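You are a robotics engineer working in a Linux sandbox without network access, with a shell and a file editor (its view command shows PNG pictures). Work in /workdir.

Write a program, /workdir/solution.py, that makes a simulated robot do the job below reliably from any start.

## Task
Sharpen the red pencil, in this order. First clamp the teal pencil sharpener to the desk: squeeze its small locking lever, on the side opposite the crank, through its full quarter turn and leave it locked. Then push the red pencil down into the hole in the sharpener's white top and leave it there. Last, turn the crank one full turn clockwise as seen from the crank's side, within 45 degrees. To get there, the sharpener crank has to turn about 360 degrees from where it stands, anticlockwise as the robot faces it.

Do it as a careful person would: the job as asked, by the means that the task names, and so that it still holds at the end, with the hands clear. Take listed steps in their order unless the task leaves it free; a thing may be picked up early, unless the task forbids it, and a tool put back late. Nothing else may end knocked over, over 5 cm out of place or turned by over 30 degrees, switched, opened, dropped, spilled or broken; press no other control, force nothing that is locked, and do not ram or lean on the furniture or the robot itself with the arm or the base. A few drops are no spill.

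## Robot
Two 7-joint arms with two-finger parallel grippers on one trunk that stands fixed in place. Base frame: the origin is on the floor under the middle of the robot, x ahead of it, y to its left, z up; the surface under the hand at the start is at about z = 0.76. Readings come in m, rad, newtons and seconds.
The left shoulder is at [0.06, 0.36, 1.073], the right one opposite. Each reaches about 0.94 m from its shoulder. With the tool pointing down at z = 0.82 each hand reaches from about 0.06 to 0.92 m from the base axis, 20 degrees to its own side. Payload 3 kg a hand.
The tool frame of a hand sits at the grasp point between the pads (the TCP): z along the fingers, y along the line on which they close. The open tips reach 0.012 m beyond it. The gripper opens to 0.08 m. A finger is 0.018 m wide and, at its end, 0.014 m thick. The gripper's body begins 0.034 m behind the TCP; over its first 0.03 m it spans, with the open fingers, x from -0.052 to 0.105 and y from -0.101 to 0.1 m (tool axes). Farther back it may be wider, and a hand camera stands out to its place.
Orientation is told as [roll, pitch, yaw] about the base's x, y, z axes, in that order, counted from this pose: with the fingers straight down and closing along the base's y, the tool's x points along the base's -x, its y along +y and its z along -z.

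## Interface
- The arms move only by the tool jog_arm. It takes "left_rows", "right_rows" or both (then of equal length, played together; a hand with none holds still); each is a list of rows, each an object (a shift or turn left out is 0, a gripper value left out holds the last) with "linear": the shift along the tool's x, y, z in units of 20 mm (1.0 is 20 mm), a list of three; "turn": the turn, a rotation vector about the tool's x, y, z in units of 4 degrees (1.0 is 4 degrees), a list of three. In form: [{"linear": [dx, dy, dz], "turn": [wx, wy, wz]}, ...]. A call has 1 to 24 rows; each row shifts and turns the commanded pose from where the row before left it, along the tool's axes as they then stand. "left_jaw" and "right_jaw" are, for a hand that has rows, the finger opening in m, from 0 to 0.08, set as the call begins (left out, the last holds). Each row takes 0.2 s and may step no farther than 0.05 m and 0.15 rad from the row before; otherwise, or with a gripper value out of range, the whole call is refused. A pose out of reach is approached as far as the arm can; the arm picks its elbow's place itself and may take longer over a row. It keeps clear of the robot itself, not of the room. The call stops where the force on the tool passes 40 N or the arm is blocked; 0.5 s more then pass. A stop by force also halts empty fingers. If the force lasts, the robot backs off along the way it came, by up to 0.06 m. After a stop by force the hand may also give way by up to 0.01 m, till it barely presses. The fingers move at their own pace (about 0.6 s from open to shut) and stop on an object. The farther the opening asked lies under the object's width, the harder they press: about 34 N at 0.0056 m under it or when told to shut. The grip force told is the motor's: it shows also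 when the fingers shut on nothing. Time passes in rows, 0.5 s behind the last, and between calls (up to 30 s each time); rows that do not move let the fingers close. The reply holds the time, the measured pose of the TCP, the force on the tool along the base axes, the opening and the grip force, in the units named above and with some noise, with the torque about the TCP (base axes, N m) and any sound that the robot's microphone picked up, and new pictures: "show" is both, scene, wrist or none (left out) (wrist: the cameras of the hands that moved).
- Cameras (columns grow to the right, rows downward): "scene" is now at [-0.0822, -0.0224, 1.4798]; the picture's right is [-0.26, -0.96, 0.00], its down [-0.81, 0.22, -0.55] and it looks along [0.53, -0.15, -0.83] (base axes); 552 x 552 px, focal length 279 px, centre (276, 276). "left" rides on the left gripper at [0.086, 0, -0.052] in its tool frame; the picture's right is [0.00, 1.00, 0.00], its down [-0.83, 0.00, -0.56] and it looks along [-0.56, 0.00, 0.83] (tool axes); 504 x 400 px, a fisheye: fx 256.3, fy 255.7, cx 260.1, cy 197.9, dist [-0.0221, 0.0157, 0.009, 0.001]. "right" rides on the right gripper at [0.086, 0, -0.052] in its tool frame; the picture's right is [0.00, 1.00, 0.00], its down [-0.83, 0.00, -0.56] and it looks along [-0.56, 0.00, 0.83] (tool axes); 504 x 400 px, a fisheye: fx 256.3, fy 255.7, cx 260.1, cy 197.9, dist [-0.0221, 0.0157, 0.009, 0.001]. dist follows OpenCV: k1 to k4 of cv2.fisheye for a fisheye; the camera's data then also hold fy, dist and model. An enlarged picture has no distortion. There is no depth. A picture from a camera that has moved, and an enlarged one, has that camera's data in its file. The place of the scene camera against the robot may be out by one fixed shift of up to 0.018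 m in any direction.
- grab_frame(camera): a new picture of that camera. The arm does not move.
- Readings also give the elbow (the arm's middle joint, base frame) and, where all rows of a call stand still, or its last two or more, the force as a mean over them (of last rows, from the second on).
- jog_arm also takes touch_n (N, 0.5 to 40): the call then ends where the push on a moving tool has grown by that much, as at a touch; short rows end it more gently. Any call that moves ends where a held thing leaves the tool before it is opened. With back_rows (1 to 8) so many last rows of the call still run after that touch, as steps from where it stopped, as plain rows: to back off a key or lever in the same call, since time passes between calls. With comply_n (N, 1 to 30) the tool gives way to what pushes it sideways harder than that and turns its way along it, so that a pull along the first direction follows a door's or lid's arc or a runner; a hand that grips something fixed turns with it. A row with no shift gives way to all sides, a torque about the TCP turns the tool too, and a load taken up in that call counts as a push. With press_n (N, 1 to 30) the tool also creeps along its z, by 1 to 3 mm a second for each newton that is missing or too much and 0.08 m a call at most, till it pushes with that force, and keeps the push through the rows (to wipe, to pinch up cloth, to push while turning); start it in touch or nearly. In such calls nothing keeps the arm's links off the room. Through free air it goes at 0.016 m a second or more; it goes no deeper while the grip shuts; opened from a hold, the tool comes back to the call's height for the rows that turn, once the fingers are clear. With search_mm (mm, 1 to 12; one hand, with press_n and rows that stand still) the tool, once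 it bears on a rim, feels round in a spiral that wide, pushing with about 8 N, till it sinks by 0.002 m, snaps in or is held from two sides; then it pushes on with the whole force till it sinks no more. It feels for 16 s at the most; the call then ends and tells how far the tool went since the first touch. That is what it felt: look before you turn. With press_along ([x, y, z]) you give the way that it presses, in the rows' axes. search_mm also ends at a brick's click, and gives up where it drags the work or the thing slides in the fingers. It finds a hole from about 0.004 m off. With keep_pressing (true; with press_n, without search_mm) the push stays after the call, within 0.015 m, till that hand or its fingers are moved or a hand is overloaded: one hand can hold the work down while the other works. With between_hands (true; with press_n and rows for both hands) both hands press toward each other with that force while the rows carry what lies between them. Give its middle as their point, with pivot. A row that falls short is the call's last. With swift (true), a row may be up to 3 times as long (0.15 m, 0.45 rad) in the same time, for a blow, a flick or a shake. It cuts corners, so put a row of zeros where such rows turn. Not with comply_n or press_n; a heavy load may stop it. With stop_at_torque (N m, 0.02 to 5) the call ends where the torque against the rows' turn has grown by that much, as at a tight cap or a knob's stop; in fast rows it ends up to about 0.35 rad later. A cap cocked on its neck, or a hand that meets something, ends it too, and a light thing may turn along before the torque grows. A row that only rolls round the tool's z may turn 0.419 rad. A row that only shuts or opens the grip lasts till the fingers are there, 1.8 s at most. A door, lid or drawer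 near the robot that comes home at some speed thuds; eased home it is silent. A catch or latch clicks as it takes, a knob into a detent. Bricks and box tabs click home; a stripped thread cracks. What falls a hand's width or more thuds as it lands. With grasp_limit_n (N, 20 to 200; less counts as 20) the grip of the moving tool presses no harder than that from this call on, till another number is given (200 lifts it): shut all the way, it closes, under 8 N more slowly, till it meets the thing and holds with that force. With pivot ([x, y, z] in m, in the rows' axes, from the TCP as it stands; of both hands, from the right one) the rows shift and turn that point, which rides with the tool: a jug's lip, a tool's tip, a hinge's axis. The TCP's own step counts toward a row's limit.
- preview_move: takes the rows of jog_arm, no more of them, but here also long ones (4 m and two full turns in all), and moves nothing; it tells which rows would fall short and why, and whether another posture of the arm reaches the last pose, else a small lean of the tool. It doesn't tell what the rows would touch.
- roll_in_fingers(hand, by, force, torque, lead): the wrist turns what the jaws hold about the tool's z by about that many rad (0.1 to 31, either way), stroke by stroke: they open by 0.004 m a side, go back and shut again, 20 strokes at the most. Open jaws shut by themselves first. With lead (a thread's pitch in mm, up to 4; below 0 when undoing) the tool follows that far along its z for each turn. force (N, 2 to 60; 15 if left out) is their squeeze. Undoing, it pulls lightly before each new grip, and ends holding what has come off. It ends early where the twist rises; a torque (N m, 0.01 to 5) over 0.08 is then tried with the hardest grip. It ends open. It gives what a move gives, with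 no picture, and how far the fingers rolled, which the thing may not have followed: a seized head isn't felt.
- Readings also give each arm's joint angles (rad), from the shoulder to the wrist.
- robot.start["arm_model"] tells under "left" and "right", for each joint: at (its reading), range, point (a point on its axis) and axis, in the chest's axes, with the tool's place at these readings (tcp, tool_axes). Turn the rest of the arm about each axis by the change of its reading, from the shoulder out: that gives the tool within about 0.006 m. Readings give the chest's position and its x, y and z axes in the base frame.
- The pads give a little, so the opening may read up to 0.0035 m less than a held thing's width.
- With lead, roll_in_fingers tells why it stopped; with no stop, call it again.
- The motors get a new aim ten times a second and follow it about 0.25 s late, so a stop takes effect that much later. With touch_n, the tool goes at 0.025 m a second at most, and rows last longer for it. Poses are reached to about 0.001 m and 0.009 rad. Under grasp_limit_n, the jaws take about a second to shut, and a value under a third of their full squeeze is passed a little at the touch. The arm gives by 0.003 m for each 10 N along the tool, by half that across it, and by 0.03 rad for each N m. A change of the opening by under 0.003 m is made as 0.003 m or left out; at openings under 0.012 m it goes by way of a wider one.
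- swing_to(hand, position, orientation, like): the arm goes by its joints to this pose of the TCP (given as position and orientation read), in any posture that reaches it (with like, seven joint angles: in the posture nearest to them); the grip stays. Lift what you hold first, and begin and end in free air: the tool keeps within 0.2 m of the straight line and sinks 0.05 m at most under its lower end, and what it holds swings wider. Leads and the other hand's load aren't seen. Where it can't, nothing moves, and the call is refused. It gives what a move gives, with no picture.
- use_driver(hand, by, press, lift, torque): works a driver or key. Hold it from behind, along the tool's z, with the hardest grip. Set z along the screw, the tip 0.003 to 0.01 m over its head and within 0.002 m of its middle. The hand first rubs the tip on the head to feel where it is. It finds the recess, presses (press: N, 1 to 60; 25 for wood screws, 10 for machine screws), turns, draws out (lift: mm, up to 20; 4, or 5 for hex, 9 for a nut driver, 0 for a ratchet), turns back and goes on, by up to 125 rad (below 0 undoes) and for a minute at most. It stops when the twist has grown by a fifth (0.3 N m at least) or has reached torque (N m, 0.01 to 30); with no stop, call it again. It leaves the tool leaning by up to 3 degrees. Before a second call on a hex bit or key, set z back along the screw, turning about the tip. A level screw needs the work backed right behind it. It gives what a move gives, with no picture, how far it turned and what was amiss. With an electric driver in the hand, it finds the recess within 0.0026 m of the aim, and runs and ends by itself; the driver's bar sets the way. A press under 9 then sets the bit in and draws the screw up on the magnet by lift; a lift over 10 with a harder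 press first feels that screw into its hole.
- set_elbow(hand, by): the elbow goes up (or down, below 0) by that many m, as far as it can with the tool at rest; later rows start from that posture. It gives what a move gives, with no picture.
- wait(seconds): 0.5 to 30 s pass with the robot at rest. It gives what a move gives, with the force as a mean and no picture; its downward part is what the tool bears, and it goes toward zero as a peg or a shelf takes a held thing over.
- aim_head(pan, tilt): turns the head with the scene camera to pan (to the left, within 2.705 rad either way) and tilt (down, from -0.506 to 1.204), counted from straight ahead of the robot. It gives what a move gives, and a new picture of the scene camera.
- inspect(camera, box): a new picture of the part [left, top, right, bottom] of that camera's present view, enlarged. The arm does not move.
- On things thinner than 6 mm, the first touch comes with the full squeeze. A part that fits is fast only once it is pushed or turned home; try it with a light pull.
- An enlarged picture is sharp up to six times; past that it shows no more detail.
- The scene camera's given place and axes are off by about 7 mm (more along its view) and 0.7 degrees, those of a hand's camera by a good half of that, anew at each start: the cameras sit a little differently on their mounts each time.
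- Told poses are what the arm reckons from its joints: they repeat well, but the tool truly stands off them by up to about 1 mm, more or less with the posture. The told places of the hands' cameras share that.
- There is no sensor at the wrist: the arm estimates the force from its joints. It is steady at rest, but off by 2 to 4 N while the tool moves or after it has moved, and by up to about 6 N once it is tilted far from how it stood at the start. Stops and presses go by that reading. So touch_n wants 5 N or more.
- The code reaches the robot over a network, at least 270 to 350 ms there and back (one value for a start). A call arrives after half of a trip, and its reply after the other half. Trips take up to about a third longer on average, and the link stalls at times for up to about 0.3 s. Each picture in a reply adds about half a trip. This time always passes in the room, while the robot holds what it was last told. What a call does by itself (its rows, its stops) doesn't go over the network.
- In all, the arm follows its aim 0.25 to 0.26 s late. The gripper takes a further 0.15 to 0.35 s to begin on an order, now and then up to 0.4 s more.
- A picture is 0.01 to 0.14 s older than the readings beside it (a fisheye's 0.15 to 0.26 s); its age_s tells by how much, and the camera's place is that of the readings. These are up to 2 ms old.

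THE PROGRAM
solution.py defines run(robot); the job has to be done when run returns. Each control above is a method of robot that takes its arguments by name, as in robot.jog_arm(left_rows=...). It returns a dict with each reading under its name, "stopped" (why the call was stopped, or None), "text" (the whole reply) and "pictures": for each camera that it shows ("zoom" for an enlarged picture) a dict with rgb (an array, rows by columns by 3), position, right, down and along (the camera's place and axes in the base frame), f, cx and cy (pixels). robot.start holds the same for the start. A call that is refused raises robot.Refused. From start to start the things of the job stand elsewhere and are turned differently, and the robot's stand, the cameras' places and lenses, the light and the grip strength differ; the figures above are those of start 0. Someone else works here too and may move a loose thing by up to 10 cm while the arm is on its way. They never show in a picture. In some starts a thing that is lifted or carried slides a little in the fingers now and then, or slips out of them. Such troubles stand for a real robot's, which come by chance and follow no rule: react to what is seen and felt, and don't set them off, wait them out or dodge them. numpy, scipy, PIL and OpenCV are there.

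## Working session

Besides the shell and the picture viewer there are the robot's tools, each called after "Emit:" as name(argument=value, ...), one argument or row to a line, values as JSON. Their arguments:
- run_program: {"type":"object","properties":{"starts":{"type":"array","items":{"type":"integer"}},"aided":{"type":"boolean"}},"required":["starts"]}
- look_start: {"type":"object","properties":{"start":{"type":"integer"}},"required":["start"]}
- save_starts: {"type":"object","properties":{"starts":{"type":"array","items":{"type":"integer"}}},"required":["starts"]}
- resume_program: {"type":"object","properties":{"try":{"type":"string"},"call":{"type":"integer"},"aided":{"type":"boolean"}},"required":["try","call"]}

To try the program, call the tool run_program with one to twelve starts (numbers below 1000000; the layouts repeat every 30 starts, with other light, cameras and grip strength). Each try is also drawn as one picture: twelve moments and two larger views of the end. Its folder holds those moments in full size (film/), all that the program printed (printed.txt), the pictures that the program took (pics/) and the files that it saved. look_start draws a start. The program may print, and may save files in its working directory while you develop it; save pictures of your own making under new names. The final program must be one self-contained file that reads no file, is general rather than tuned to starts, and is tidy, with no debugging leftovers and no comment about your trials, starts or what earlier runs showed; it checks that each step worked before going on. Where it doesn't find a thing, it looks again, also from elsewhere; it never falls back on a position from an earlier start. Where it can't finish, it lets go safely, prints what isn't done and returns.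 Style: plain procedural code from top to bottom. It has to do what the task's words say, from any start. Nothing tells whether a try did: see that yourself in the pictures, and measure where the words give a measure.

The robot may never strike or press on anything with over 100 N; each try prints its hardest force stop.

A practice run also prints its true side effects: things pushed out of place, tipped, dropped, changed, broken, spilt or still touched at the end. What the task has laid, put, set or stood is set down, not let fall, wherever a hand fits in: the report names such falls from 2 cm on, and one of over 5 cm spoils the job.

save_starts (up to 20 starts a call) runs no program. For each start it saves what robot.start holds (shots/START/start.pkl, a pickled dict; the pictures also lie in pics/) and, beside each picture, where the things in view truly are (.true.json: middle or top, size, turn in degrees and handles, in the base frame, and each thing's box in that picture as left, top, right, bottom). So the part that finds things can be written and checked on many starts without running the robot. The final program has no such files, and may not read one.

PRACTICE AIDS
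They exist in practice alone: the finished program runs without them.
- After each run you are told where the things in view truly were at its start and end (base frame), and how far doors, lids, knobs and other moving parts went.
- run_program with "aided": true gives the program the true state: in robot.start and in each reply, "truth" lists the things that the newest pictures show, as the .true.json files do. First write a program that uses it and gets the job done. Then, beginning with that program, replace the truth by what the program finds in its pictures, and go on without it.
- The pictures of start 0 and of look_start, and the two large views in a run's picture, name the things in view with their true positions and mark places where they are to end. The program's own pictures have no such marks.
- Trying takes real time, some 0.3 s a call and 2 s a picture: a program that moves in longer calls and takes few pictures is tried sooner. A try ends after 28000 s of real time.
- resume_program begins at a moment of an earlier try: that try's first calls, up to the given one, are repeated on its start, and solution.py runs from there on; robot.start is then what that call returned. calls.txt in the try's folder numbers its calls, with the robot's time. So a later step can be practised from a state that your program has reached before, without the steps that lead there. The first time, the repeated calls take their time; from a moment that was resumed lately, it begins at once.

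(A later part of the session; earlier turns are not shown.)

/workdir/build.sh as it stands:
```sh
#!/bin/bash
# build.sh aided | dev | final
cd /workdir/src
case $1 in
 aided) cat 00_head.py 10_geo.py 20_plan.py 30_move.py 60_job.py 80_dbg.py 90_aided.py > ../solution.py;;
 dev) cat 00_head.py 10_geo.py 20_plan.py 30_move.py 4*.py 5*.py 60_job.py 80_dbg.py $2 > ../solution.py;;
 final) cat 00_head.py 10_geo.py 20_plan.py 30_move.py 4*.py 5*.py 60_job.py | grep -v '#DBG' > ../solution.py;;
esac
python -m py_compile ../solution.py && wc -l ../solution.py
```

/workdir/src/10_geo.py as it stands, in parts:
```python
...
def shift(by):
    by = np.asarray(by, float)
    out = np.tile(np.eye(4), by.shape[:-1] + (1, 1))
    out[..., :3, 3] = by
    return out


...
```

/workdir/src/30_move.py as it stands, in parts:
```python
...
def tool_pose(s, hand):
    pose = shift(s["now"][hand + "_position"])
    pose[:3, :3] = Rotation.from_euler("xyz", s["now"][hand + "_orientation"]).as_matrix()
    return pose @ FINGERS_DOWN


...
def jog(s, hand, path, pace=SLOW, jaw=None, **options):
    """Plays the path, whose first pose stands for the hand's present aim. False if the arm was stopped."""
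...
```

Emit:
run_program(
  starts=[313,330,331,343,345,349,336,339],
)

```text
start 313: the program ran to its end; ended at 534 s after 233 calls; force stops 0; side effects: none; picture: runs/041_start313/film.png
truly, at the start (base frame, m): suction lever middle [0.648, -0.025, 0.803], turned to 0.0 degrees (shut 0.0, open 90.0); coloured pencil middle [0.426, -0.163, 0.763], turned 82.0 degrees; sharpener hole top [0.603, -0.021, 0.845], turned -95.0 degrees; sharpener crank middle [0.551, -0.016, 0.851], turned to 0.0 degrees (shut 0.0, open 360.0); rubber stamp middle [0.67, -0.32, 0.799], turned -78.0 degrees; dial middle [0.74, -0.21, 0.808], turned to 0.0 degrees (shut 0.0, open 355.0); reading record card middle [0.56, -0.395, 0.76], turned -90.0 degrees; reading timer middle [0.74, -0.21, 0.777], turned -90.0 degrees; scribbled card middle [0.6, 0.21, 0.76], its own corners [[0.544, 0.259, 0.76], [0.583, 0.138, 0.76], [0.656, 0.161, 0.76], [0.617, 0.282, 0.76]], 100% lying open; the mystery of the old mill cover middle [0.462, 0.418, 0.804], turned to -0.0 degrees (shut 0.0, open 178.0); ink pad middle [0.734, -0.42, 0.767], turned 0.0 degrees; paperback book middle [0.462, 0.418, 0.799], turned -49.0 degrees; pencil sharpener middle [0.603, -0.021, 0.82], turned -95.0 degrees; hattie and the kite cover middle [0.46, 0.416, 0.794], turned to -0.0 degrees (shut 0.0, open 178.0); paperback book middle [0.46, 0.416, 0.787], turned -49.0 degrees; paperback book middle [0.46, 0.416, 0.778], turned -49.0 degrees
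truly, at the end (base frame, m): suction lever middle [0.614, -0.024, 0.782], turned to 90.0 degrees (shut 0.0, open 90.0); coloured pencil middle [0.563, -0.017, 0.919], turned -80.0 degrees; sharpener hole top [0.564, -0.022, 0.845], turned -118.0 degrees; sharpener crank middle [0.521, 0.007, 0.85], turned to 347.8 degrees (shut 0.0, open 360.0); tied bunch of flowers middle [0.326, 0.608, 0.993], turned 0.0 degrees; the mystery of the old mill cover middle [0.462, 0.418, 0.804], turned to -0.0 degrees (shut 0.0, open 178.0); paperback book middle [0.462, 0.418, 0.799], turned -49.0 degrees; hattie and the kite cover middle [0.46, 0.416, 0.794], turned to -0.0 degrees (shut 0.0, open 178.0); paperback book middle [0.46, 0.416, 0.787], turned -49.0 degrees; paperback book middle [0.46, 0.416, 0.778], turned -49.0 degrees; puzzle club cover middle [0.459, 0.415, 0.775], turned to -0.0 degrees (shut 0.0, open 178.0); coloured pencil middle [0.45, -0.501, 0.763], turned 90.0 degrees; paperback book middle [0.459, 0.415, 0.772], turned -48.0 degrees; the lilac summer cover middle [0.458, 0.414, 0.769], turned to -0.0 degrees (shut 0.0, open 178.0); paperback book middle [0.457, 0.414, 0.764], turned -49.0 degrees; coloured pencil middle [0.38, -0.551, 0.763], turned 90.0 degrees
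truly, parts that move: suction lever turns from 0 (shut) to 90 (open) degrees: 0 at the start, 0 to 90 on the way, 90 at the end; sharpener crank turns from 0 (shut) to 360 (open) degrees: 0 at the start, -2.3 to 348 on the way, 347.8 at the end; dial turns from 0 (shut) to 355 (open) degrees: 0 at the start, 0 to 0 on the way, 0 at the end; the mystery of the old mill cover turns from 0 (shut) to 178 (open) degrees: -0 at the start, -0 to -0 on the way, -0 at the end; hattie and the kite cover turns from 0 (shut) to 178 (open) degrees: -0 at the start, -0 to -0 on the way, -0 at the end; puzzle club cover turns from 0 (shut) to 178 (open) degrees: -0 at the start, -0 to -0 on the way, -0 at the end; the lilac summer cover turns from 0 (shut) to 178 (open) degrees: -0 at the start, -0 to -0 on the way, -0 at the end; desk lamp switch slides from 0 (shut) to 2 (open) mm: -0 at the start, -0 to -0 on the way, -0 at the end
Done: the sharpener is clamped, the pencil is in and the crank has made its turn.

start 330: the program ran to its end; ended at 664 s after 275 calls; force stops 0; side effects: none; picture: runs/041_start330/film.png
truly, at the start (base frame, m): suction lever middle [0.575, -0.057, 0.803], turned to 0.0 degrees (shut 0.0, open 90.0); coloured pencil middle [0.407, 0.075, 0.763], turned -155.0 degrees; sharpener hole top [0.617, -0.072, 0.845], turned 71.0 degrees; sharpener crank middle [0.666, -0.089, 0.851], turned to 0.0 degrees (shut 0.0, open 360.0); scribbled card middle [0.6, 0.26, 0.76], its own corners [[0.544, 0.309, 0.76], [0.583, 0.188, 0.76], [0.656, 0.211, 0.76], [0.617, 0.332, 0.76]], 100% lying open; reading record card middle [0.56, -0.345, 0.76], turned -90.0 degrees; rubber stamp middle [0.67, -0.27, 0.799], turned -78.0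 degrees; pencil sharpener middle [0.617, -0.072, 0.82], turned 71.0 degrees; coloured pencil middle [0.45, -0.451, 0.763], turned 90.0 degrees; shavings tray middle [0.613, -0.082, 0.789], turned 71.0 degrees; notepad middle [0.56, -0.49, 0.764], turned -88.0 degrees; dial middle [0.74, -0.16, 0.808], turned to 0.0 degrees (shut 0.0, open 355.0); the mystery of the old mill cover middle [0.462, 0.468, 0.804], turned to -0.0 degrees (shut 0.0, open 178.0); desk lamp middle [0.865, 0.025, 0.988], turned -20.0 degrees; paperback book middle [0.462, 0.468, 0.799], turned -49.0 degrees; coloured pencil middle [0.38, -0.501, 0.763], turned 90.0 degrees
truly, at the end (base frame, m): suction lever middle [0.533, -0.091, 0.782], turned to 90.0 degrees (shut 0.0, open 90.0); coloured pencil middle [0.574, -0.073, 0.919], turned 25.0 degrees; sharpener hole top [0.579, -0.071, 0.845], turned 88.0 degrees; sharpener crank middle [0.631, -0.077, 0.85], turned to 349.6 degrees (shut 0.0, open 360.0); the mystery of the old mill cover middle [0.462, 0.468, 0.804], turned to -0.0 degrees (shut 0.0, open 178.0); coloured pencil middle [0.45, -0.451, 0.763], turned 90.0 degrees; coloured pencil middle [0.38, -0.501, 0.763], turned 90.0 degrees; paperback book middle [0.462, 0.468, 0.799], turned -49.0 degrees; hattie and the kite cover middle [0.46, 0.466, 0.794], turned to -0.0 degrees (shut 0.0, open 178.0); tied bunch of flowers middle [0.326, 0.658, 0.993], turned 0.0 degrees; paperback book middle [0.46, 0.466, 0.787], turned -49.0 degrees; paperback book middle [0.46, 0.466, 0.778], turned -49.0 degrees; puzzle club cover middle [0.459, 0.465, 0.775], turned to -0.0 degrees (shut 0.0, open 178.0); paperback book middle [0.459, 0.465, 0.772], turned -48.0 degrees; the lilac summer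 cover middle [0.458, 0.464, 0.769], turned to -0.0 degrees (shut 0.0, open 178.0); paperback book middle [0.457, 0.464, 0.764], turned -49.0 degrees
truly, parts that move: suction lever turns from 0 (shut) to 90 (open) degrees: 0 at the start, 0 to 90 on the way, 90 at the end; sharpener crank turns from 0 (shut) to 360 (open) degrees: 0 at the start, 0 to 349.8 on the way, 349.6 at the end; dial turns from 0 (shut) to 355 (open) degrees: 0 at the start, 0 to 0 on the way, 0 at the end; the mystery of the old mill cover turns from 0 (shut) to 178 (open) degrees: -0 at the start, -0 to -0 on the way, -0 at the end; hattie and the kite cover turns from 0 (shut) to 178 (open) degrees: -0 at the start, -0 to -0 on the way, -0 at the end; puzzle club cover turns from 0 (shut) to 178 (open) degrees: -0 at the start, -0 to -0 on the way, -0 at the end; the lilac summer cover turns from 0 (shut) to 178 (open) degrees: -0 at the start, -0 to -0 on the way, -0 at the end; winding key turns from 0 (shut) to 1440 (open) degrees: -0 at the start, -0 to -0 on the way, -0 at the end
Setback: the left arm was stopped on its way: stopped in row 5 (left hand): the held thing left the tool; the commanded pose is now the measured one
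Setback: the pencil is no longer where it was
Done: the sharpener is clamped, the pencil is in and the crank has made its turn.

start 331: the program ran to its end; ended at 533 s after 230 calls; force stops 0; side effects: none; picture: runs/041_start331/film.png
truly, at the start (base frame, m): coloured pencil middle [0.415, -0.289, 0.763], turned -111.0 degrees; sharpener hole top [0.636, -0.126, 0.845], turned -79.0 degrees; sharpener crank middle [0.585, -0.136, 0.851], turned to 0.0 degrees (shut 0.0, open 360.0); reading record card middle [0.56, -0.345, 0.76], turned -90.0 degrees; coloured pencil middle [0.45, -0.451, 0.763], turned 90.0 degrees; rubber stamp middle [0.67, -0.27, 0.799], turned -78.0 degrees; notepad middle [0.56, -0.49, 0.764], turned -88.0 degrees; coloured pencil middle [0.38, -0.501, 0.763], turned 90.0 degrees; pencil sharpener middle [0.636, -0.126, 0.82], turned -79.0 degrees; coin middle [0.68, -0.46, 0.761], turned 0.0 degrees; shavings tray middle [0.634, -0.115, 0.789], turned -79.0 degrees; ink pad middle [0.734, -0.37, 0.767], turned 0.0 degrees; music box lid middle [0.699, -0.6, 0.85], turned to -0.0 degrees (shut 0.0, open 100.0); winding key middle [0.628, -0.6, 0.796], turned to -0.0 degrees (shut 0.0, open 1440.0); felt board eraser middle [0.555, -0.61, 0.776], turned 8.0 degrees; dial middle [0.74, -0.16, 0.808], turned to 0.0 degrees (shut 0.0, open 355.0)
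truly, at the end (base frame, m): suction lever middle [0.637, -0.06, 0.782], turned to 90.0 degrees (shut 0.0, open 90.0); coloured pencil middle [0.606, -0.105, 0.919], turned 66.0 degrees; sharpener hole top [0.609, -0.1, 0.845], turned -61.0 degrees; sharpener crank middle [0.561, -0.122, 0.85], turned to 349.6 degrees (shut 0.0, open 360.0); the mystery of the old mill cover middle [0.462, 0.468, 0.804], turned to -0.0 degrees (shut 0.0, open 178.0); paperback book middle [0.462, 0.468, 0.799], turned -49.0 degrees; coloured pencil middle [0.45, -0.451, 0.763], turned 90.0 degrees; coloured pencil middle [0.38, -0.501, 0.763], turned 90.0 degrees; hattie and the kite cover middle [0.46, 0.466, 0.794], turned to -0.0 degrees (shut 0.0, open 178.0); tied bunch of flowers middle [0.326, 0.658, 0.993], turned 0.0 degrees; paperback book middle [0.46, 0.466, 0.787], turned -49.0 degrees; paperback book middle [0.46, 0.466, 0.778], turned -49.0 degrees; paperback book middle [0.459, 0.465, 0.772], turned -48.0 degrees; the lilac summer cover middle [0.458, 0.464, 0.769], turned to -0.0 degrees (shut 0.0, open 178.0); paperback book middle [0.457, 0.464, 0.764], turned -49.0 degrees; notepad middle [0.56, -0.49, 0.764], turned -88.0 degrees
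truly, parts that move: sharpener crank turns from 0 (shut) to 360 (open) degrees: 0 at the start, -0.1 to 349.7 on the way, 349.6 at the end; music box lid turns from 0 (shut) to 100 (open) degrees: -0 at the start, -0 to -0 on the way, -0 at the end; winding key turns from 0 (shut) to 1440 (open) degrees: -0 at the start, -0 to -0 on the way, -0 at the end; dial turns from 0 (shut) to 355 (open) degrees: 0 at the start, 0 to 0 on the way, 0 at the end; the mystery of the old mill cover turns from 0 (shut) to 178 (open) degrees: -0 at the start, -0 to -0 on the way, -0 at the end; hattie and the kite cover turns from 0 (shut) to 178 (open) degrees: -0 at the start, -0 to -0 on the way, -0 at the end; puzzle club cover turns from 0 (shut) to 178 (open) degrees: -0 at the start, -0 to -0 on the way, -0 at the end; the lilac summer cover turns from 0 (shut) to 178 (open) degrees: -0 at the start, -0 to -0 on the way, -0 at the end
Done: the sharpener is clamped, the pencil is in and the crank has made its turn.

start 343: the program ran to its end; ended at 531 s after 233 calls; force stops 0; side effects: none; picture: runs/041_start343/film.png
truly, at the start (base frame, m): suction lever middle [0.648, -0.025, 0.803], turned to 0.0 degrees (shut 0.0, open 90.0); coloured pencil middle [0.426, -0.163, 0.763], turned 82.0 degrees; sharpener hole top [0.603, -0.021, 0.845], turned -95.0 degrees; sharpener crank middle [0.551, -0.016, 0.851], turned to 0.0 degrees (shut 0.0, open 360.0); scribbled card middle [0.6, 0.21, 0.76], its own corners [[0.544, 0.259, 0.76], [0.583, 0.138, 0.76], [0.656, 0.161, 0.76], [0.617, 0.282, 0.76]], 100% lying open; the mystery of the old mill cover middle [0.462, 0.418, 0.804], turned to -0.0 degrees (shut 0.0, open 178.0); paperback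 book middle [0.462, 0.418, 0.799], turned -49.0 degrees; hattie and the kite cover middle [0.46, 0.416, 0.794], turned to -0.0 degrees (shut 0.0, open 178.0); paperback book middle [0.46, 0.416, 0.787], turned -49.0 degrees; paperback book middle [0.46, 0.416, 0.778], turned -49.0 degrees; puzzle club cover middle [0.459, 0.415, 0.775], turned to -0.0 degrees (shut 0.0, open 178.0); paperback book middle [0.459, 0.415, 0.772], turned -48.0 degrees; the lilac summer cover middle [0.458, 0.414, 0.769], turned to -0.0 degrees (shut 0.0, open 178.0); paperback book middle [0.457, 0.414, 0.764], turned -49.0 degrees; pencil sharpener middle [0.603, -0.021, 0.82], turned -95.0 degrees; house drawing middle [0.77, 0.39, 0.76], its own corners [[0.696, 0.495, 0.76], [0.696, 0.285, 0.76], [0.844, 0.285, 0.761], [0.844, 0.495, 0.76]], 100% lying open
truly, at the end (base frame, m): suction lever middle [0.615, -0.025, 0.782], turned to 90.0 degrees (shut 0.0, open 90.0); coloured pencil middle [0.565, -0.017, 0.919], turned -84.0 degrees; sharpener hole top [0.565, -0.022, 0.845], turned -119.0 degrees; sharpener crank middle [0.522, 0.006, 0.85], turned to 350.8 degrees (shut 0.0, open 360.0); tied bunch of flowers middle [0.326, 0.608, 0.993], turned 0.0 degrees; the mystery of the old mill cover middle [0.462, 0.418, 0.804], turned to -0.0 degrees (shut 0.0, open 178.0); paperback book middle [0.462, 0.418, 0.799], turned -49.0 degrees; hattie and the kite cover middle [0.46, 0.416, 0.794], turned to -0.0 degrees (shut 0.0, open 178.0); paperback book middle [0.46, 0.416, 0.787], turned -49.0 degrees; paperback book middle [0.46, 0.416, 0.778], turned -49.0 degrees; puzzle club cover middle [0.459, 0.415, 0.775], turned to -0.0 degrees (shut 0.0, open 178.0); paperback book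 middle [0.459, 0.415, 0.772], turned -48.0 degrees; coloured pencil middle [0.45, -0.501, 0.763], turned 90.0 degrees; the lilac summer cover middle [0.458, 0.414, 0.769], turned to -0.0 degrees (shut 0.0, open 178.0); paperback book middle [0.457, 0.414, 0.764], turned -49.0 degrees; coloured pencil middle [0.38, -0.551, 0.763], turned 90.0 degrees
truly, parts that move: suction lever turns from 0 (shut) to 90 (open) degrees: 0 at the start, 0 to 90 on the way, 90 at the end; sharpener crank turns from 0 (shut) to 360 (open) degrees: 0 at the start, -0.1 to 351 on the way, 350.8 at the end; the mystery of the old mill cover turns from 0 (shut) to 178 (open) degrees: -0 at the start, -0 to -0 on the way, -0 at the end; hattie and the kite cover turns from 0 (shut) to 178 (open) degrees: -0 at the start, -0 to -0 on the way, -0 at the end; puzzle club cover turns from 0 (shut) to 178 (open) degrees: -0 at the start, -0 to -0 on the way, -0 at the end; the lilac summer cover turns from 0 (shut) to 178 (open) degrees: -0 at the start, -0 to -0 on the way, -0 at the end; dial turns from 0 (shut) to 355 (open) degrees: 0 at the start, 0 to 0 on the way, 0 at the end; desk lamp switch slides from 0 (shut) to 2 (open) mm: -0 at the start, -0 to -0 on the way, -0 at the end
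Done: the sharpener is clamped, the pencil is in and the crank has made its turn.

start 345: the program ran to its end; ended at 481 s after 213 calls; force stops 0; side effects: none; picture: runs/041_start345/film.png
truly, at the start (base frame, m): suction lever middle [0.564, 0.142, 0.803], turned to 0.0 degrees (shut 0.0, open 90.0); coloured pencil middle [0.328, -0.231, 0.763], turned -167.0 degrees; sharpener hole top [0.606, 0.126, 0.845], turned 70.0 degrees; sharpener crank middle [0.655, 0.108, 0.851], turned to 0.0 degrees (shut 0.0, open 360.0); pencil sharpener middle [0.606, 0.126, 0.82], turned 70.0 degrees; shavings tray middle [0.602, 0.116, 0.789], turned 70.0 degrees; scribbled card middle [0.6, 0.31, 0.76], its own corners [[0.544, 0.359, 0.76], [0.583, 0.238, 0.76], [0.656, 0.261, 0.76], [0.617, 0.382, 0.76]], 100% lying open; rubber stamp middle [0.67, -0.22, 0.799], turned -78.0 degrees; dial middle [0.74, -0.11, 0.808], turned to 0.0 degrees (shut 0.0, open 355.0); reading record card middle [0.56, -0.295, 0.76], turned -90.0 degrees; reading timer middle [0.74, -0.11, 0.777], turned -90.0 degrees; the mystery of the old mill cover middle [0.462, 0.518, 0.804], turned to -0.0 degrees (shut 0.0, open 178.0); paperback book middle [0.462, 0.518, 0.799], turned -49.0 degrees; hattie and the kite cover middle [0.46, 0.516, 0.794], turned to -0.0 degrees (shut 0.0, open 178.0); paperback book middle [0.46, 0.516, 0.787], turned -49.0 degrees; paperback book middle [0.46, 0.516, 0.778], turned -49.0 degrees
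truly, at the end (base frame, m): suction lever middle [0.557, 0.122, 0.782], turned to 90.0 degrees (shut 0.0, open 90.0); coloured pencil middle [0.607, 0.126, 0.919], turned -175.0 degrees; sharpener hole top [0.606, 0.126, 0.845], turned 70.0 degrees; sharpener crank middle [0.654, 0.107, 0.851], turned to 357.0 degrees (shut 0.0, open 360.0); coloured pencil middle [0.38, -0.451, 0.763], turned 90.0 degrees; coloured pencil middle [0.45, -0.401, 0.763], turned 90.0 degrees; the mystery of the old mill cover middle [0.462, 0.518, 0.804], turned to -0.0 degrees (shut 0.0, open 178.0); paperback book middle [0.462, 0.518, 0.799], turned -49.0 degrees; hattie and the kite cover middle [0.46, 0.516, 0.794], turned to -0.0 degrees (shut 0.0, open 178.0); notepad middle [0.56, -0.44, 0.764], turned -88.0 degrees; paperback book middle [0.46, 0.516, 0.787], turned -49.0 degrees; paperback book middle [0.46, 0.516, 0.778], turned -49.0 degrees; felt board eraser middle [0.555, -0.56, 0.776], turned 8.0 degrees; paperback book middle [0.459, 0.515, 0.772], turned -48.0 degrees; the lilac summer cover middle [0.458, 0.514, 0.769], turned to -0.0 degrees (shut 0.0, open 178.0); paperback book middle [0.457, 0.514, 0.764], turned -49.0 degrees
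truly, parts that move: suction lever turns from 0 (shut) to 90 (open) degrees: 0 at the start, 0 to 90 on the way, 90 at the end; sharpener crank turns from 0 (shut) to 360 (open) degrees: 0 at the start, -1.4 to 357.1 on the way, 357 at the end; dial turns from 0 (shut) to 355 (open) degrees: 0 at the start, 0 to 0 on the way, 0 at the end; the mystery of the old mill cover turns from 0 (shut) to 178 (open) degrees: -0 at the start, -0 to -0 on the way, -0 at the end; hattie and the kite cover turns from 0 (shut) to 178 (open) degrees: -0 at the start, -0 to -0 on the way, -0 at the end; puzzle club cover turns from 0 (shut) to 178 (open) degrees: -0 at the start, -0 to -0 on the way, -0 at the end; the lilac summer cover turns from 0 (shut) to 178 (open) degrees: -0 at the start, -0 to -0 on the way, -0 at the end; winding key turns from 0 (shut) to 1440 (open) degrees: -0 at the start, -0 to -0 on the way, -0 at the end
Done: the sharpener is clamped, the pencil is in and the crank has made its turn.

start 349: the program ran to its end; ended at 604 s after 248 calls; force stops 0; side effects: none; picture: runs/041_start349/film.png
truly, at the start (base frame, m): suction lever middle [0.595, 0.18, 0.803], turned to 0.0 degrees (shut 0.0, open 90.0); coloured pencil middle [0.326, -0.134, 0.763], turned -145.0 degrees; sharpener hole top [0.636, 0.163, 0.845], turned 68.0 degrees; sharpener crank middle [0.684, 0.143, 0.851], turned to 0.0 degrees (shut 0.0, open 360.0); rubber stamp middle [0.67, -0.22, 0.799], turned -78.0 degrees; dial middle [0.74, -0.11, 0.808], turned to 0.0 degrees (shut 0.0, open 355.0); reading record card middle [0.56, -0.295, 0.76], turned -90.0 degrees; reading timer middle [0.74, -0.11, 0.777], turned -90.0 degrees; the mystery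 of the old mill cover middle [0.462, 0.518, 0.804], turned to -0.0 degrees (shut 0.0, open 178.0); paperback book middle [0.462, 0.518, 0.799], turned -49.0 degrees; hattie and the kite cover middle [0.46, 0.516, 0.794], turned to -0.0 degrees (shut 0.0, open 178.0); paperback book middle [0.46, 0.516, 0.787], turned -49.0 degrees; ink pad middle [0.734, -0.32, 0.767], turned 0.0 degrees; paperback book middle [0.46, 0.516, 0.778], turned -49.0 degrees; pencil sharpener middle [0.636, 0.163, 0.82], turned 68.0 degrees; scribbled card middle [0.6, 0.31, 0.76], its own corners [[0.544, 0.359, 0.76], [0.583, 0.238, 0.76], [0.656, 0.261, 0.76], [0.617, 0.382, 0.76]], 100% lying open
truly, at the end (base frame, m): suction lever middle [0.587, 0.161, 0.782], turned to 90.0 degrees (shut 0.0, open 90.0); coloured pencil middle [0.634, 0.158, 0.918], turned 66.0 degrees; sharpener hole top [0.636, 0.163, 0.845], turned 68.0 degrees; sharpener crank middle [0.684, 0.143, 0.851], turned to 358.1 degrees (shut 0.0, open 360.0); coloured pencil middle [0.38, -0.451, 0.763], turned 90.0 degrees; coloured pencil middle [0.45, -0.401, 0.763], turned 90.0 degrees; the mystery of the old mill cover middle [0.462, 0.518, 0.804], turned to -0.0 degrees (shut 0.0, open 178.0); paperback book middle [0.462, 0.518, 0.799], turned -49.0 degrees; hattie and the kite cover middle [0.46, 0.516, 0.794], turned to -0.0 degrees (shut 0.0, open 178.0); notepad middle [0.56, -0.44, 0.764], turned -88.0 degrees; paperback book middle [0.46, 0.516, 0.787], turned -49.0 degrees; paperback book middle [0.46, 0.516, 0.778], turned -49.0 degrees; puzzle club cover middle [0.459, 0.515, 0.775], turned to -0.0 degrees (shut 0.0, open 178.0); felt board eraser middle [0.555, -0.56, 0.776], turned 8.0 degrees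; paperback book middle [0.459, 0.515, 0.772], turned -48.0 degrees; the lilac summer cover middle [0.458, 0.514, 0.769], turned to -0.0 degrees (shut 0.0, open 178.0)
truly, parts that move: suction lever turns from 0 (shut) to 90 (open) degrees: 0 at the start, 0 to 90 on the way, 90 at the end; sharpener crank turns from 0 (shut) to 360 (open) degrees: 0 at the start, 0 to 358.1 on the way, 358.1 at the end; dial turns from 0 (shut) to 355 (open) degrees: 0 at the start, 0 to 0 on the way, 0 at the end; the mystery of the old mill cover turns from 0 (shut) to 178 (open) degrees: -0 at the start, -0 to -0 on the way, -0 at the end; hattie and the kite cover turns from 0 (shut) to 178 (open) degrees: -0 at the start, -0 to -0 on the way, -0 at the end; puzzle club cover turns from 0 (shut) to 178 (open) degrees: -0 at the start, -0 to -0 on the way, -0 at the end; the lilac summer cover turns from 0 (shut) to 178 (open) degrees: -0 at the start, -0 to -0 on the way, -0 at the end; winding key turns from 0 (shut) to 1440 (open) degrees: -0 at the start, -0 to -0 on the way, -0 at the end
Setback: the pencil is no longer where it was
Setback: the left arm was stopped on its way: stopped in row 9 (left hand): the held thing left the tool; the commanded pose is now the measured one
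Done: the sharpener is clamped, the pencil is in and the crank has made its turn.

start 336: the program ran to its end; ended at 590 s after 252 calls; force stops 0; side effects: none; picture: runs/041_start336/film.png
truly, at the start (base frame, m): suction lever middle [0.641, 0.04, 0.803], turned to 0.0 degrees (shut 0.0, open 90.0); coloured pencil middle [0.381, 0.046, 0.763], turned 114.0 degrees; sharpener hole top [0.681, 0.06, 0.845], turned 117.0 degrees; sharpener crank middle [0.728, 0.083, 0.851], turned to 0.0 degrees (shut 0.0, open 360.0); dial middle [0.79, -0.21, 0.808], turned to 0.0 degrees (shut 0.0, open 355.0); rubber stamp middle [0.72, -0.32, 0.799], turned -78.0 degrees; the mystery of the old mill cover middle [0.512, 0.418, 0.804], turned to -0.0 degrees (shut 0.0, open 178.0); reading timer middle [0.79, -0.21, 0.777], turned -90.0 degrees; paperback book middle [0.512, 0.418, 0.799], turned -49.0 degrees; hattie and the kite cover middle [0.51, 0.416, 0.794], turned to -0.0 degrees (shut 0.0, open 178.0); paperback book middle [0.51, 0.416, 0.787], turned -49.0 degrees; paperback book middle [0.51, 0.416, 0.778], turned -49.0 degrees; puzzle club cover middle [0.509, 0.415, 0.775], turned to -0.0 degrees (shut 0.0, open 178.0); pencil sharpener middle [0.681, 0.06, 0.82], turned 117.0 degrees; paperback book middle [0.509, 0.415, 0.772], turned -48.0 degrees; tied bunch of flowers middle [0.376, 0.608, 0.993], turned 0.0 degrees
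truly, at the end (base frame, m): suction lever middle [0.612, 0.022, 0.782], turned to 90.0 degrees (shut 0.0, open 90.0); coloured pencil middle [0.64, 0.064, 0.919], turned -44.0 degrees; sharpener hole top [0.643, 0.061, 0.845], turned 116.0 degrees; sharpener crank middle [0.691, 0.081, 0.85], turned to 351.8 degrees (shut 0.0, open 360.0); tied bunch of flowers middle [0.376, 0.608, 0.993], turned 0.0 degrees; the mystery of the old mill cover middle [0.512, 0.418, 0.804], turned to -0.0 degrees (shut 0.0, open 178.0); paperback book middle [0.512, 0.418, 0.799], turned -49.0 degrees; hattie and the kite cover middle [0.51, 0.416, 0.794], turned to -0.0 degrees (shut 0.0, open 178.0); paperback book middle [0.51, 0.416, 0.787], turned -49.0 degrees; paperback book middle [0.51, 0.416, 0.778], turned -49.0 degrees; puzzle club cover middle [0.509, 0.415, 0.775], turned to -0.0 degrees (shut 0.0, open 178.0); coloured pencil middle [0.43, -0.551, 0.763], turned 90.0 degrees; paperback book middle [0.509, 0.415, 0.772], turned -48.0 degrees; coloured pencil middle [0.5, -0.501, 0.763], turned 90.0 degrees; the lilac summer cover middle [0.508, 0.414, 0.769], turned to -0.0 degrees (shut 0.0, open 178.0); paperback book middle [0.507, 0.414, 0.764], turned -49.0 degrees
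truly, parts that move: suction lever turns from 0 (shut) to 90 (open) degrees: 0 at the start, 0 to 90 on the way, 90 at the end; sharpener crank turns from 0 (shut) to 360 (open) degrees: 0 at the start, 0 to 352 on the way, 351.8 at the end; dial turns from 0 (shut) to 355 (open) degrees: 0 at the start, 0 to 0 on the way, 0 at the end; the mystery of the old mill cover turns from 0 (shut) to 178 (open) degrees: -0 at the start, -0 to -0 on the way, -0 at the end; hattie and the kite cover turns from 0 (shut) to 178 (open) degrees: -0 at the start, -0 to -0 on the way, -0 at the end; puzzle club cover turns from 0 (shut) to 178 (open) degrees: -0 at the start, -0 to -0 on the way, -0 at the end; the lilac summer cover turns from 0 (shut) to 178 (open) degrees: -0 at the start, -0 to -0 on the way, -0 at the end; the secret orchard cover turns from 0 (shut) to 178 (open) degrees: -0 at the start, -0 to -0 on the way, -0 at the end
Setback: the pencil is no longer where it was
Done: the sharpener is clamped, the pencil is in and the crank has made its turn.

start 339: the program ran to its end; ended at 578 s after 254 calls; force stops 1, the hardest at 40 N; side effects: none; picture: runs/041_start339/film.png
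truly, at the start (base frame, m): suction lever middle [0.677, 0.058, 0.803], turned to 0.0 degrees (shut 0.0, open 90.0); coloured pencil middle [0.264, -0.08, 0.763], turned -103.0 degrees; sharpener hole top [0.635, 0.043, 0.845], turned -70.0 degrees; sharpener crank middle [0.586, 0.025, 0.851], turned to 0.0 degrees (shut 0.0, open 360.0); rubber stamp middle [0.67, -0.22, 0.799], turned -78.0 degrees; scribbled card middle [0.6, 0.31, 0.76], its own corners [[0.544, 0.359, 0.76], [0.583, 0.238, 0.76], [0.656, 0.261, 0.76], [0.617, 0.382, 0.76]], 100% lying open; the mystery of the old mill cover middle [0.462, 0.518, 0.804], turned to -0.0 degrees (shut 0.0, open 178.0); reading record card middle [0.56, -0.295, 0.76], turned -90.0 degrees; paperback book middle [0.462, 0.518, 0.799], turned -49.0 degrees; hattie and the kite cover middle [0.46, 0.516, 0.794], turned to -0.0 degrees (shut 0.0, open 178.0); paperback book middle [0.46, 0.516, 0.787], turned -49.0 degrees; paperback book middle [0.46, 0.516, 0.778], turned -49.0 degrees; dial middle [0.74, -0.11, 0.808], turned to 0.0 degrees (shut 0.0, open 355.0); puzzle club cover middle [0.459, 0.515, 0.775], turned to -0.0 degrees (shut 0.0, open 178.0); paperback book middle [0.459, 0.515, 0.772], turned -48.0 degrees; the lilac summer cover middle [0.458, 0.514, 0.769], turned to -0.0 degrees (shut 0.0, open 178.0)
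truly, at the end (base frame, m): suction lever middle [0.666, 0.082, 0.782], turned to 90.0 degrees (shut 0.0, open 90.0); coloured pencil middle [0.628, 0.043, 0.919], turned 19.0 degrees; sharpener hole top [0.634, 0.045, 0.845], turned -66.0 degrees; sharpener crank middle [0.584, 0.029, 0.85], turned to 344.7 degrees (shut 0.0, open 360.0); coloured pencil middle [0.38, -0.451, 0.763], turned 90.0 degrees; coloured pencil middle [0.45, -0.401, 0.763], turned 90.0 degrees; the mystery of the old mill cover middle [0.462, 0.518, 0.804], turned to -0.0 degrees (shut 0.0, open 178.0); paperback book middle [0.462, 0.518, 0.799], turned -49.0 degrees; hattie and the kite cover middle [0.46, 0.516, 0.794], turned to -0.0 degrees (shut 0.0, open 178.0); notepad middle [0.56, -0.44, 0.764], turned -88.0 degrees; paperback book middle [0.46, 0.516, 0.787], turned -49.0 degrees; paperback book middle [0.46, 0.516, 0.778], turned -49.0 degrees; puzzle club cover middle [0.459, 0.515, 0.775], turned to -0.0 degrees (shut 0.0, open 178.0); felt board eraser middle [0.555, -0.56, 0.776], turned 8.0 degrees; paperback book middle [0.459, 0.515, 0.772], turned -48.0 degrees; the lilac summer cover middle [0.458, 0.514, 0.769], turned to -0.0 degrees (shut 0.0, open 178.0)
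truly, parts that move: suction lever turns from 0 (shut) to 90 (open) degrees: 0 at the start, 0 to 90 on the way, 90 at the end; sharpener crank turns from 0 (shut) to 360 (open) degrees: 0 at the start, 0 to 345 on the way, 344.7 at the end; the mystery of the old mill cover turns from 0 (shut) to 178 (open) degrees: -0 at the start, -0 to -0 on the way, -0 at the end; hattie and the kite cover turns from 0 (shut) to 178 (open) degrees: -0 at the start, -0 to -0 on the way, -0 at the end; dial turns from 0 (shut) to 355 (open) degrees: 0 at the start, 0 to 0 on the way, 0 at the end; puzzle club cover turns from 0 (shut) to 178 (open) degrees: -0 at the start, -0 to -0 on the way, -0 at the end; the lilac summer cover turns from 0 (shut) to 178 (open) degrees: -0 at the start, -0 to -0 on the way, -0 at the end; winding key turns from 0 (shut) to 1440 (open) degrees: -0 at the start, -0 to -0 on the way, -0 at the end
Setback: the right arm was stopped on its way: stopped in row 3 (right hand): the force on the tool passed its limit at 40 N (the readings are from after the stop); the commanded pose is now the measured one
Done: the sharpener is clamped, the pencil is in and the crank has made its turn.
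```

```bash
cd /workdir; cut -c1-260 runs/041_start339/dbg.txt | grep -v "^.*stroke" | head -70; grep -h bearing runs/041*/dbg.txt
```

```text
26 park left [0.01 0.06 0.11 0.16 0.21 0.26] [0.01]
50 park right [0.01 0.06 0.11 0.16 0.21 0.26] [0.01]
54 spot [633.73  44.59] [ 0.8   0.74  0.84 -0.    0.8   0.83]
70 park left [0.01 0.06 0.11 0.17 0.36 0.26] [0.01]
84 park right [0.02 0.06 0.11 0.2  0.31 0.25] [0.01]
89 swing right [ 0.32 -0.81 -0.41  2.6  -0.3   1.32  0.1 ]
91 measured [634.89  42.68] err  lever 0 crank -0.807 q [0.73 0.77 0.83 0.85 0.89 0.88] [] [ 2.2   4.6   1.95  3.04 -3.73  2.1 ]
91 places [0.16]
91 lever 1.66 left 0.08903 z[-0.66 -0.24 -0.71] yaw40
117 arrived right [ 0.72  0.51  0.02  1.85  1.68 -0.04 -1.66] off 0.03869 [-0.77 -0.61 -0.75]
117 stayed 0.8581858 [-1.06 -1.47 -1.87]
120 stayed 0.7883637 [-1.7   0.7  -1.12]
122 push 1.666 arm1.0 roomB0.3 z[ 0.58  0.33 -0.74] yaw50 [ 0.33  1.05 -0.08  1.03  0.73  1.46  0.92]
130 arrived left [ 0.3   1.05 -0.03  1.03  0.7   1.44  0.93] off 0.04717 [ 1.43 -0.28 -0.82]
130 stayed 0.7340646 [ 0.6  -0.36 -0.32]
132 free [0.9, 0.6, -0.2] [ 0.34 -0.94]
135 bearing 0.003349 [2.0, 0.8, 10.8]
137 bearing 0.004284 [4.0, 1.9, 28.8]
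137 holding 0.004284 [4.0, 1.9, 28.8] []
143 pushed -0.6 [0.3, 1.7, 5.5] [ 0.29 -0.24  3.86] [2.0, 5.4, 27.1]
143 press 6.1 3.86
144 press 7 3.36
145 press 6.9 2.26
146 press 7.2 0.9601
147 press 9.1 -0.03991
148 press 10.3 -0.9399
149 press 11.3 -1.04
150 press 12.8 -1.04
151 press 17 -1.24
151 pressed True [-1.3, 3.3, 16.4] [ 0.89  0.66 -1.24] []
154 stopped right stopped in row 3 (right hand): the force on the tool passed its limit at 40 N (the readings are from after the stop); the commanded pose is now the measured one [1.8, -1.8, -0.1]
154 SETBACK the right arm was stopped on its way: stopped in row 3 (right hand): the force on the tool passed its limit at 40 N (the readings are from after the stop); the commanded pose is now the measured one
156 park left [0.01 0.19 0.11 0.44 0.21 0.26] [0.01]
164 park right [0.14 0.12 0.23 3.62 0.69 0.27] [0.01]
178 park left [0.   0.05 0.1  0.16 0.34 0.25] [0.01]
182 swing left [ 0.6  -0.81 -0.37  2.62 -0.27  1.31  0.42]
193 park right [0.01 0.05 0.11 0.19 0.29 0.25] [0.01]
199 swing right [ 0.51 -0.89 -0.56  2.59 -0.42  1.37  0.21]
201 measured [633.75  45.27] err  lever 87.01 crank -0.8804 q [0.75 0.77 0.84 0.86 0.89 0.87] [] [ 2.62  4.56  1.67  2.83 -3.74  2.52]
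201 lever 1.148 left 0.01355 z[-0.5   0.   -0.87] yaw23
217 arrived right [ 0.44  0.47  0.15  1.94 -0.59  0.26  0.69] off 0.02138 [ 0.9  -0.18  0.31]
217 stayed 0.861542 [-2.85 -1.24 -2.51]
220 stayed 0.860645 [-2.11 -0.79 -2.3 ]
222 push 1.153 desk0.3 arm0.5 roomB0.2 z[ 0.53  0.29 -0.8 ] yaw-157 [ 0.25  0.97  0.07  1.17  0.56  1.31 -2.77]
231 arrived left [ 0.22  0.97  0.12  1.17  0.52  1.3  -2.75] off 0.05346 [ 0.64 -0.29  0.44]
231 stayed 0.7930662 [ 0.2  -0.92  0.1 ]
234 free [-0.7, -0.9, -1.0] [ 0.39 -0.92]
236 bearing 0.002662 [-2.0, -0.1, 10.7]
239 bearing 0.00366 [1.6, 0.0, 29.9]
239 holding 0.00366 [1.6, 0.0, 29.9] []
244 pushed -1.3 [0.3, 1.0, 2.8] [-0.45 -0.04  1.56] [1.7, 0.3, 29.6]
244 press 4.1 1.555
245 press 6.4 1.255
246 press 6.9 0.7555
247 press 7.8 0.3555
248 press 9.4 0.1555
249 press 11.3 -0.2445
250 press 12.8 -0.8445
251 press 13 -1.645
252 press 12 -2.345
253 press 13.9 -2.545
254 press 16.4 -3.145
254 pressed True [1.2, 6.5, 15.1] [ 2.95  1.86 -3.14] []
260 park left [0.04 0.07 0.11 2.49 0.21 0.26] [0.01]
270 park right [0.05 0.07 0.14 0.28 0.43 0.26] [0.01]
284 park left [0.01 0.06 0.11 0.17 0.37 0.26] [0.01]
297 park right [0.02 0.06 0.11 0.2  0.31 0.25] [0.01]
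303 swing right [ 0.31 -0.82 -0.4   2.6  -0.3   1.32  0.1 ]
304 measured [633.4   44.94] err  lever 85.82 crank -1.213 q [0.74 0.77 0.83 0.86 0.89 0.86] [] [ 2.37  3.95  1.95  3.28 -3.84  2.32]
304 nudge left 0.7656 z[ 0.25  0.43 -0.87] yaw-97
210 bearing 0.003253 [-0.2, 3.8, 8.9]
212 bearing 0.004059 [2.7, 7.8, 28.2]
209 bearing 0.003857 [-1.1, 0.7, 10.7]
212 bearing 0.004465 [-2.6, -2.0, 30.7]
212 bearing 0.004528 [1.1, 5.2, 9.8]
215 bearing 0.005615 [0.5, 6.8, 27.6]
215 bearing 0.003716 [3.9, -1.0, 8.7]
217 bearing 0.003938 [5.0, -3.5, 28.5]
135 bearing 0.003349 [2.0, 0.8, 10.8]
137 bearing 0.004284 [4.0, 1.9, 28.8]
236 bearing 0.002662 [-2.0, -0.1, 10.7]
239 bearing 0.00366 [1.6, 0.0, 29.9]
209 bearing 0.002943 [0.0, 2.3, 10.4]
212 bearing 0.003712 [0.5, 6.2, 29.3]
135 bearing 0.003171 [0.2, 0.1, 9.1]
137 bearing 0.003468 [-4.0, -1.4, 28.4]
139 bearing 0.003742 [1.6, -3.0, 8.7]
142 bearing 0.00393 [-3.8, -3.0, 30.0]
```

```bash
cd /workdir; awk '$1>=132 && $1<=165' runs/041_start339/trace.txt | cut -c1-330; grep -n "" runs/041_start339/calls.txt | sed -n 62,85p | cut -c1-420; awk '$1>=209 && $1<=216' runs/040_start270/trace.txt | cut -c1-330
```

```text
132.4 | [697.5  38.2 822.7] [ 0.  42.1 50. ] F[0.6, 1.5, -0.6] T[-0.33, 0.04, -0.15] w0.0 J[0.344, 1.047, -0.066, 1.117, 0.74, 1.386, 0.876] | [633.   40.5 898.3] [ -0.3 -45.3  40.4] F[0.9, 0.6, -0.2] T[0.11, 0.07, 0.01] w0.0 J[0.833, 0.609, -0.124, 1.761, 2.072, 0.028, -2.002] | None
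134.8 | [697.5  38.5 823.1] [ 0.  42.1 50. ] F[0.6, 1.3, -0.8] T[-0.32, 0.05, -0.16] w0.0 J[0.344, 1.047, -0.066, 1.117, 0.74, 1.388, 0.878] | [633.   40.2 895.6] [ -0.2 -45.8  40.3] F[2.0, 0.8, 10.8] T[0.08, 0.17, -0.1] w0.0 J[0.855, 0.614, -0.154, 1.759, 2.119, 0.049, -2.039] | None
137.3 | [697.1  38.2 823.3] [ 0.  42.1 50. ] F[0.8, 1.3, -0.8] T[-0.33, 0.06, -0.17] w0.0 J[0.344, 1.047, -0.066, 1.117, 0.74, 1.388, 0.878] | [632.8  40.1 895.5] [ -0.1 -46.5  40.3] F[4.0, 1.9, 28.8] T[0.19, 0.18, -0.06] w0.0 J[0.878, 0.614, -0.188, 1.761, 2.169, 0.068, -2.077] | None
142.6 | [677.2  96.2 803.8] [-0.2 42.1 50. ] F[0.3, 1.7, 5.5] T[-0.17, 0.27, -0.13] w0.0 J[0.298, 0.951, -0.084, 1.339, 0.74, 1.326, 0.747] | [631.7  42.5 895.6] [  0.  -46.4  40.7] F[2.0, 5.4, 27.1] T[0.24, -0.25, 0.23] w0.0 J[0.873, 0.614, -0.178, 1.763, 2.152, 0.072, -2.068] | None
143.6 | [677.5  96.4 803.3] [-0.2 42.  49.9] F[2.3, 1.0, 6.4] T[-0.13, 0.17, -0.3] w0.0 J[0.298, 0.953, -0.084, 1.335, 0.738, 1.326, 0.747] | [631.7  42.5 895.6] [  0.  -46.4  40.7] F[2.0, 4.8, 27.7] T[0.23, -0.23, 0.17] w0.0 J[0.873, 0.614, -0.178, 1.761, 2.154, 0.07, -2.068] | None
144.6 | [677.6  96.9 802.2] [-0.2 42.  49.9] F[0.5, 2.0, 6.3] T[-0.32, 0.13, -0.27] w0.0 J[0.297, 0.955, -0.084, 1.335, 0.738, 1.326, 0.745] | [631.7  42.5 895.6] [  0.  -46.4  40.7] F[2.0, 4.8, 27.5] T[0.23, -0.23, 0.2] w0.0 J[0.873, 0.614, -0.178, 1.761, 2.154, 0.07, -2.068] | None
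145.7 | [677.5  96.9 800.9] [-0.1 42.  50. ] F[-0.2, 3.3, 6.6] T[-0.3, 0.09, -0.23] w0.0 J[0.297, 0.958, -0.084, 1.333, 0.738, 1.325, 0.747] | [631.7  42.5 895.6] [  0.  -46.4  40.7] F[2.0, 4.7, 27.4] T[0.24, -0.23, 0.21] w0.0 J[0.873, 0.614, -0.178, 1.761, 2.154, 0.07, -2.068] | None
146.7 | [677.7  97.  799.9] [-0.1 42.  50. ] F[0.5, 3.6, 8.5] T[-0.29, 0.11, -0.22] w0.0 J[0.297, 0.96, -0.084, 1.332, 0.738, 1.325, 0.745] | [631.7  42.5 895.6] [  0.  -46.4  40.7] F[2.0, 4.8, 27.4] T[0.24, -0.23, 0.18] w0.0 J[0.873, 0.614, -0.178, 1.761, 2.154, 0.07, -2.068] | None
147.8 | [677.7  97.1 799. ] [-0.1 42.  49.9] F[-1.0, 3.0, 9.7] T[-0.26, 0.08, -0.11] w0.0 J[0.297, 0.962, -0.082, 1.33, 0.738, 1.325, 0.745] | [631.7  42.5 895.6] [  0.  -46.4  40.7] F[2.3, 4.9, 27.4] T[0.25, -0.23, 0.17] w0.0 J[0.874, 0.614, -0.178, 1.761, 2.154, 0.07, -2.068] | None
148.8 | [677.8  97.1 798.9] [-0.1 42.  49.9] F[-1.4, 3.0, 10.7] T[-0.27, 0.12, -0.12] w0.0 J[0.297, 0.963, -0.082, 1.328, 0.738, 1.325, 0.745] | [631.7  42.5 895.6] [  0.  -46.4  40.6] F[2.3, 4.9, 27.3] T[0.24, -0.23, 0.16] w0.0 J[0.874, 0.614, -0.178, 1.761, 2.154, 0.07, -2.068] | None
149.9 | [677.8  97.1 798.9] [-0.3 42.  49.9] F[0.3, 2.8, 12.2] T[-0.27, 0.09, -0.12] w0.0 J[0.297, 0.962, -0.082, 1.332, 0.738, 1.321, 0.744] | [631.7  42.5 895.6] [  0.  -46.4  40.6] F[2.5, 4.9, 27.4] T[0.24, -0.22, 0.18] w0.0 J[0.874, 0.614, -0.178, 1.761, 2.154, 0.07, -2.068] | None
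150.9 | [677.8  97.1 798.7] [-0.3 42.  49.9] F[-1.3, 3.3, 16.4] T[-0.24, 0.15, -0.13] w0.0 J[0.297, 0.962, -0.082, 1.33, 0.738, 1.323, 0.744] | [631.7  42.5 895.6] [  0.  -46.4  40.6] F[2.6, 5.1, 27.2] T[0.24, -0.23, 0.14] w0.0 J[0.874, 0.616, -0.18, 1.761, 2.154, 0.07, -2.068] | None
152.3 | [675.7  96.6 810.5] [ 0. 42. 50.] F[0.5, 1.6, -0.8] T[-0.35, 0.05, -0.08] w0.0 J[0.297, 0.934, -0.082, 1.351, 0.733, 1.33, 0.752] | [631.7  42.5 895.6] [  0.  -46.4  40.6] F[2.1, 4.9, 27.5] T[0.23, -0.22, 0.15] w0.0 J[0.874, 0.614, -0.178, 1.761, 2.154, 0.07, -2.068] | None
153.7 | [676.2  96.3 810. ] [ 0.  42.1 50. ] F[0.3, 2.1, -0.9] T[-0.44, 0.16, -0.18] w0.0 J[0.297, 0.934, -0.08, 1.349, 0.735, 1.332, 0.752] | [629.8  41.3 895.9] [  0.2 -45.7  40.2] F[1.8, -1.8, -0.1] T[0.17, 0.09, 0.0] w0.0 J[0.864, 0.609, -0.161, 1.77, 2.117, 0.052, -2.03] | stopped in row 3 (right hand): the force on the too
156.2 | [702.1 127.4 854.5] [ 0.  42.1 50. ] F[-0.1, 0.9, -0.9] T[-0.3, -0.01, -0.23] w0.0 J[0.244, 0.925, -0.096, 1.246, 0.7, 1.449, 0.782] | [629.9  41.3 895.9] [  0.2 -45.7  40.2] F[1.7, -1.7, -0.6] T[0.17, 0.1, 0.0] w0.0 J[0.864, 0.607, -0.161, 1.77, 2.115, 0.052, -2.03] | None
161.1 | [ 379.7  309.6 1119.7] [ 0.  -0.1  0.1] F[0.5, 0.6, -0.6] T[-0.05, -0.06, -0.03] w0.0 J[0.312, -0.759, -0.129, 2.62, -0.093, 1.278, 0.248] | [630.1  41.2 895.9] [  0.2 -45.7  40.2] F[-0.3, 0.3, -1.3] T[-0.08, -0.03, -0.15] w0.0 J[0.864, 0.607, -0.161, 1.77, 2.115, 0.052, -2.03] | None
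164.3 | [ 379.7  309.4 1119.9] [0.1 0.1 0.2] F[0.1, 0.1, -1.1] T[-0.05, -0.12, -0.08] w0.0 J[0.312, -0.756, -0.127, 2.616, -0.093, 1.281, 0.248] | [597.4  14.1 936.9] [  0.1 -45.7  40.2] F[-1.0, -0.9, -0.4] T[0.17, 0.03, -0.05] w0.0 J[0.883, 0.428, -0.171, 1.943, 2.124, 0.04, -2.056] | None
62:62 122.1 s jog_arm
63:63 127.1 s jog_arm
64:64 129.8 s jog_arm
65:65 130.1 s grab_frame
66:66 132.4 s jog_arm
67:67 134.8 s jog_arm
68:68 137.3 s jog_arm
69:69 142.6 s jog_arm
70:70 143.6 s jog_arm
71:71 144.6 s jog_arm
72:72 145.7 s jog_arm
73:73 146.7 s jog_arm
74:74 147.8 s jog_arm
75:75 148.8 s jog_arm
76:76 149.9 s jog_arm
77:77 150.9 s jog_arm
78:78 152.3 s jog_arm
79:79 153.7 s jog_arm
80:80 156.2 s jog_arm
81:81 161.1 s jog_arm
82:82 164.3 s jog_arm
83:83 169.1 s jog_arm
84:84 172.6 s jog_arm
85:85 172.9 s inspect
209.7 | [582.7 -67.2 897.3] [  -0.5  -59.9 -121.2] F[-2.3, -0.8, 1.8] T[0.25, -0.18, 0.11] w0.0 J[0.698, 0.752, -0.319, 1.593, 1.286, 1.422, -2.328] | [507.3 -42.6 854. ] [-19.5 -28.3  39.5] F[2.7, 0.1, 3.1] T[-0.08, 0.25, -0.01] w0.0 J[-0.201, 0.463, 0.805, 2.314, -1.758, 0.559, 1.468] | None
212.5 | [582.8 -67.1 897.2] [  -0.5  -59.9 -121.2] F[-2.2, -0.9, 2.0] T[0.28, -0.14, 0.07] w0.0 J[0.698, 0.752, -0.319, 1.593, 1.286, 1.422, -2.328] | [523.2 -43.9 824.4] [-19.5 -28.2  39.5] F[2.0, -1.9, 1.6] T[-0.05, 0.29, 0.1] w0.0 J[-0.169, 0.571, 0.752, 2.25, -1.848, 0.586, 1.501] | None
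213.7 | [581.7 -66.8 893.9] [  -0.5  -60.  -121.2] F[-2.5, -0.2, 3.0] T[0.27, -0.19, 0.34] w0.0 J[0.696, 0.756, -0.318, 1.597, 1.288, 1.419, -2.335] | [523.3 -44.  824.5] [-19.5 -28.2  39.4] F[2.1, -1.9, 1.6] T[-0.06, 0.29, 0.12] w0.0 J[-0.169, 0.569, 0.752, 2.251, -1.847, 0.586, 1.501] | stopped in row 2 (left hand): the force 
```

```bash
cd /workdir; cat > src/95_lift.py <<'E'


def run(robot):
    s = {"robot": robot, "now": dict(robot.start)}
    def show(t):
        n = s["now"]
        print(t, np.array(n["right_position"]) * 1000, n["right_contact_force"], n["right_ft_torque"], n["right_joint angles"], "L", n["left_contact_force"], n["stopped"])
    show("start")
    robot.grab_frame(camera="scene"); robot.grab_frame(camera="right"); robot.grab_frame(camera="left")
    for k in range(10):
        tool = tool_pose(s, "right")
        jog(s, "right", [tool, shift(0.003 * Z) @ tool])
        show(k)
E
./build.sh dev 95_lift.py
```

```text
1506 ../solution.py
```

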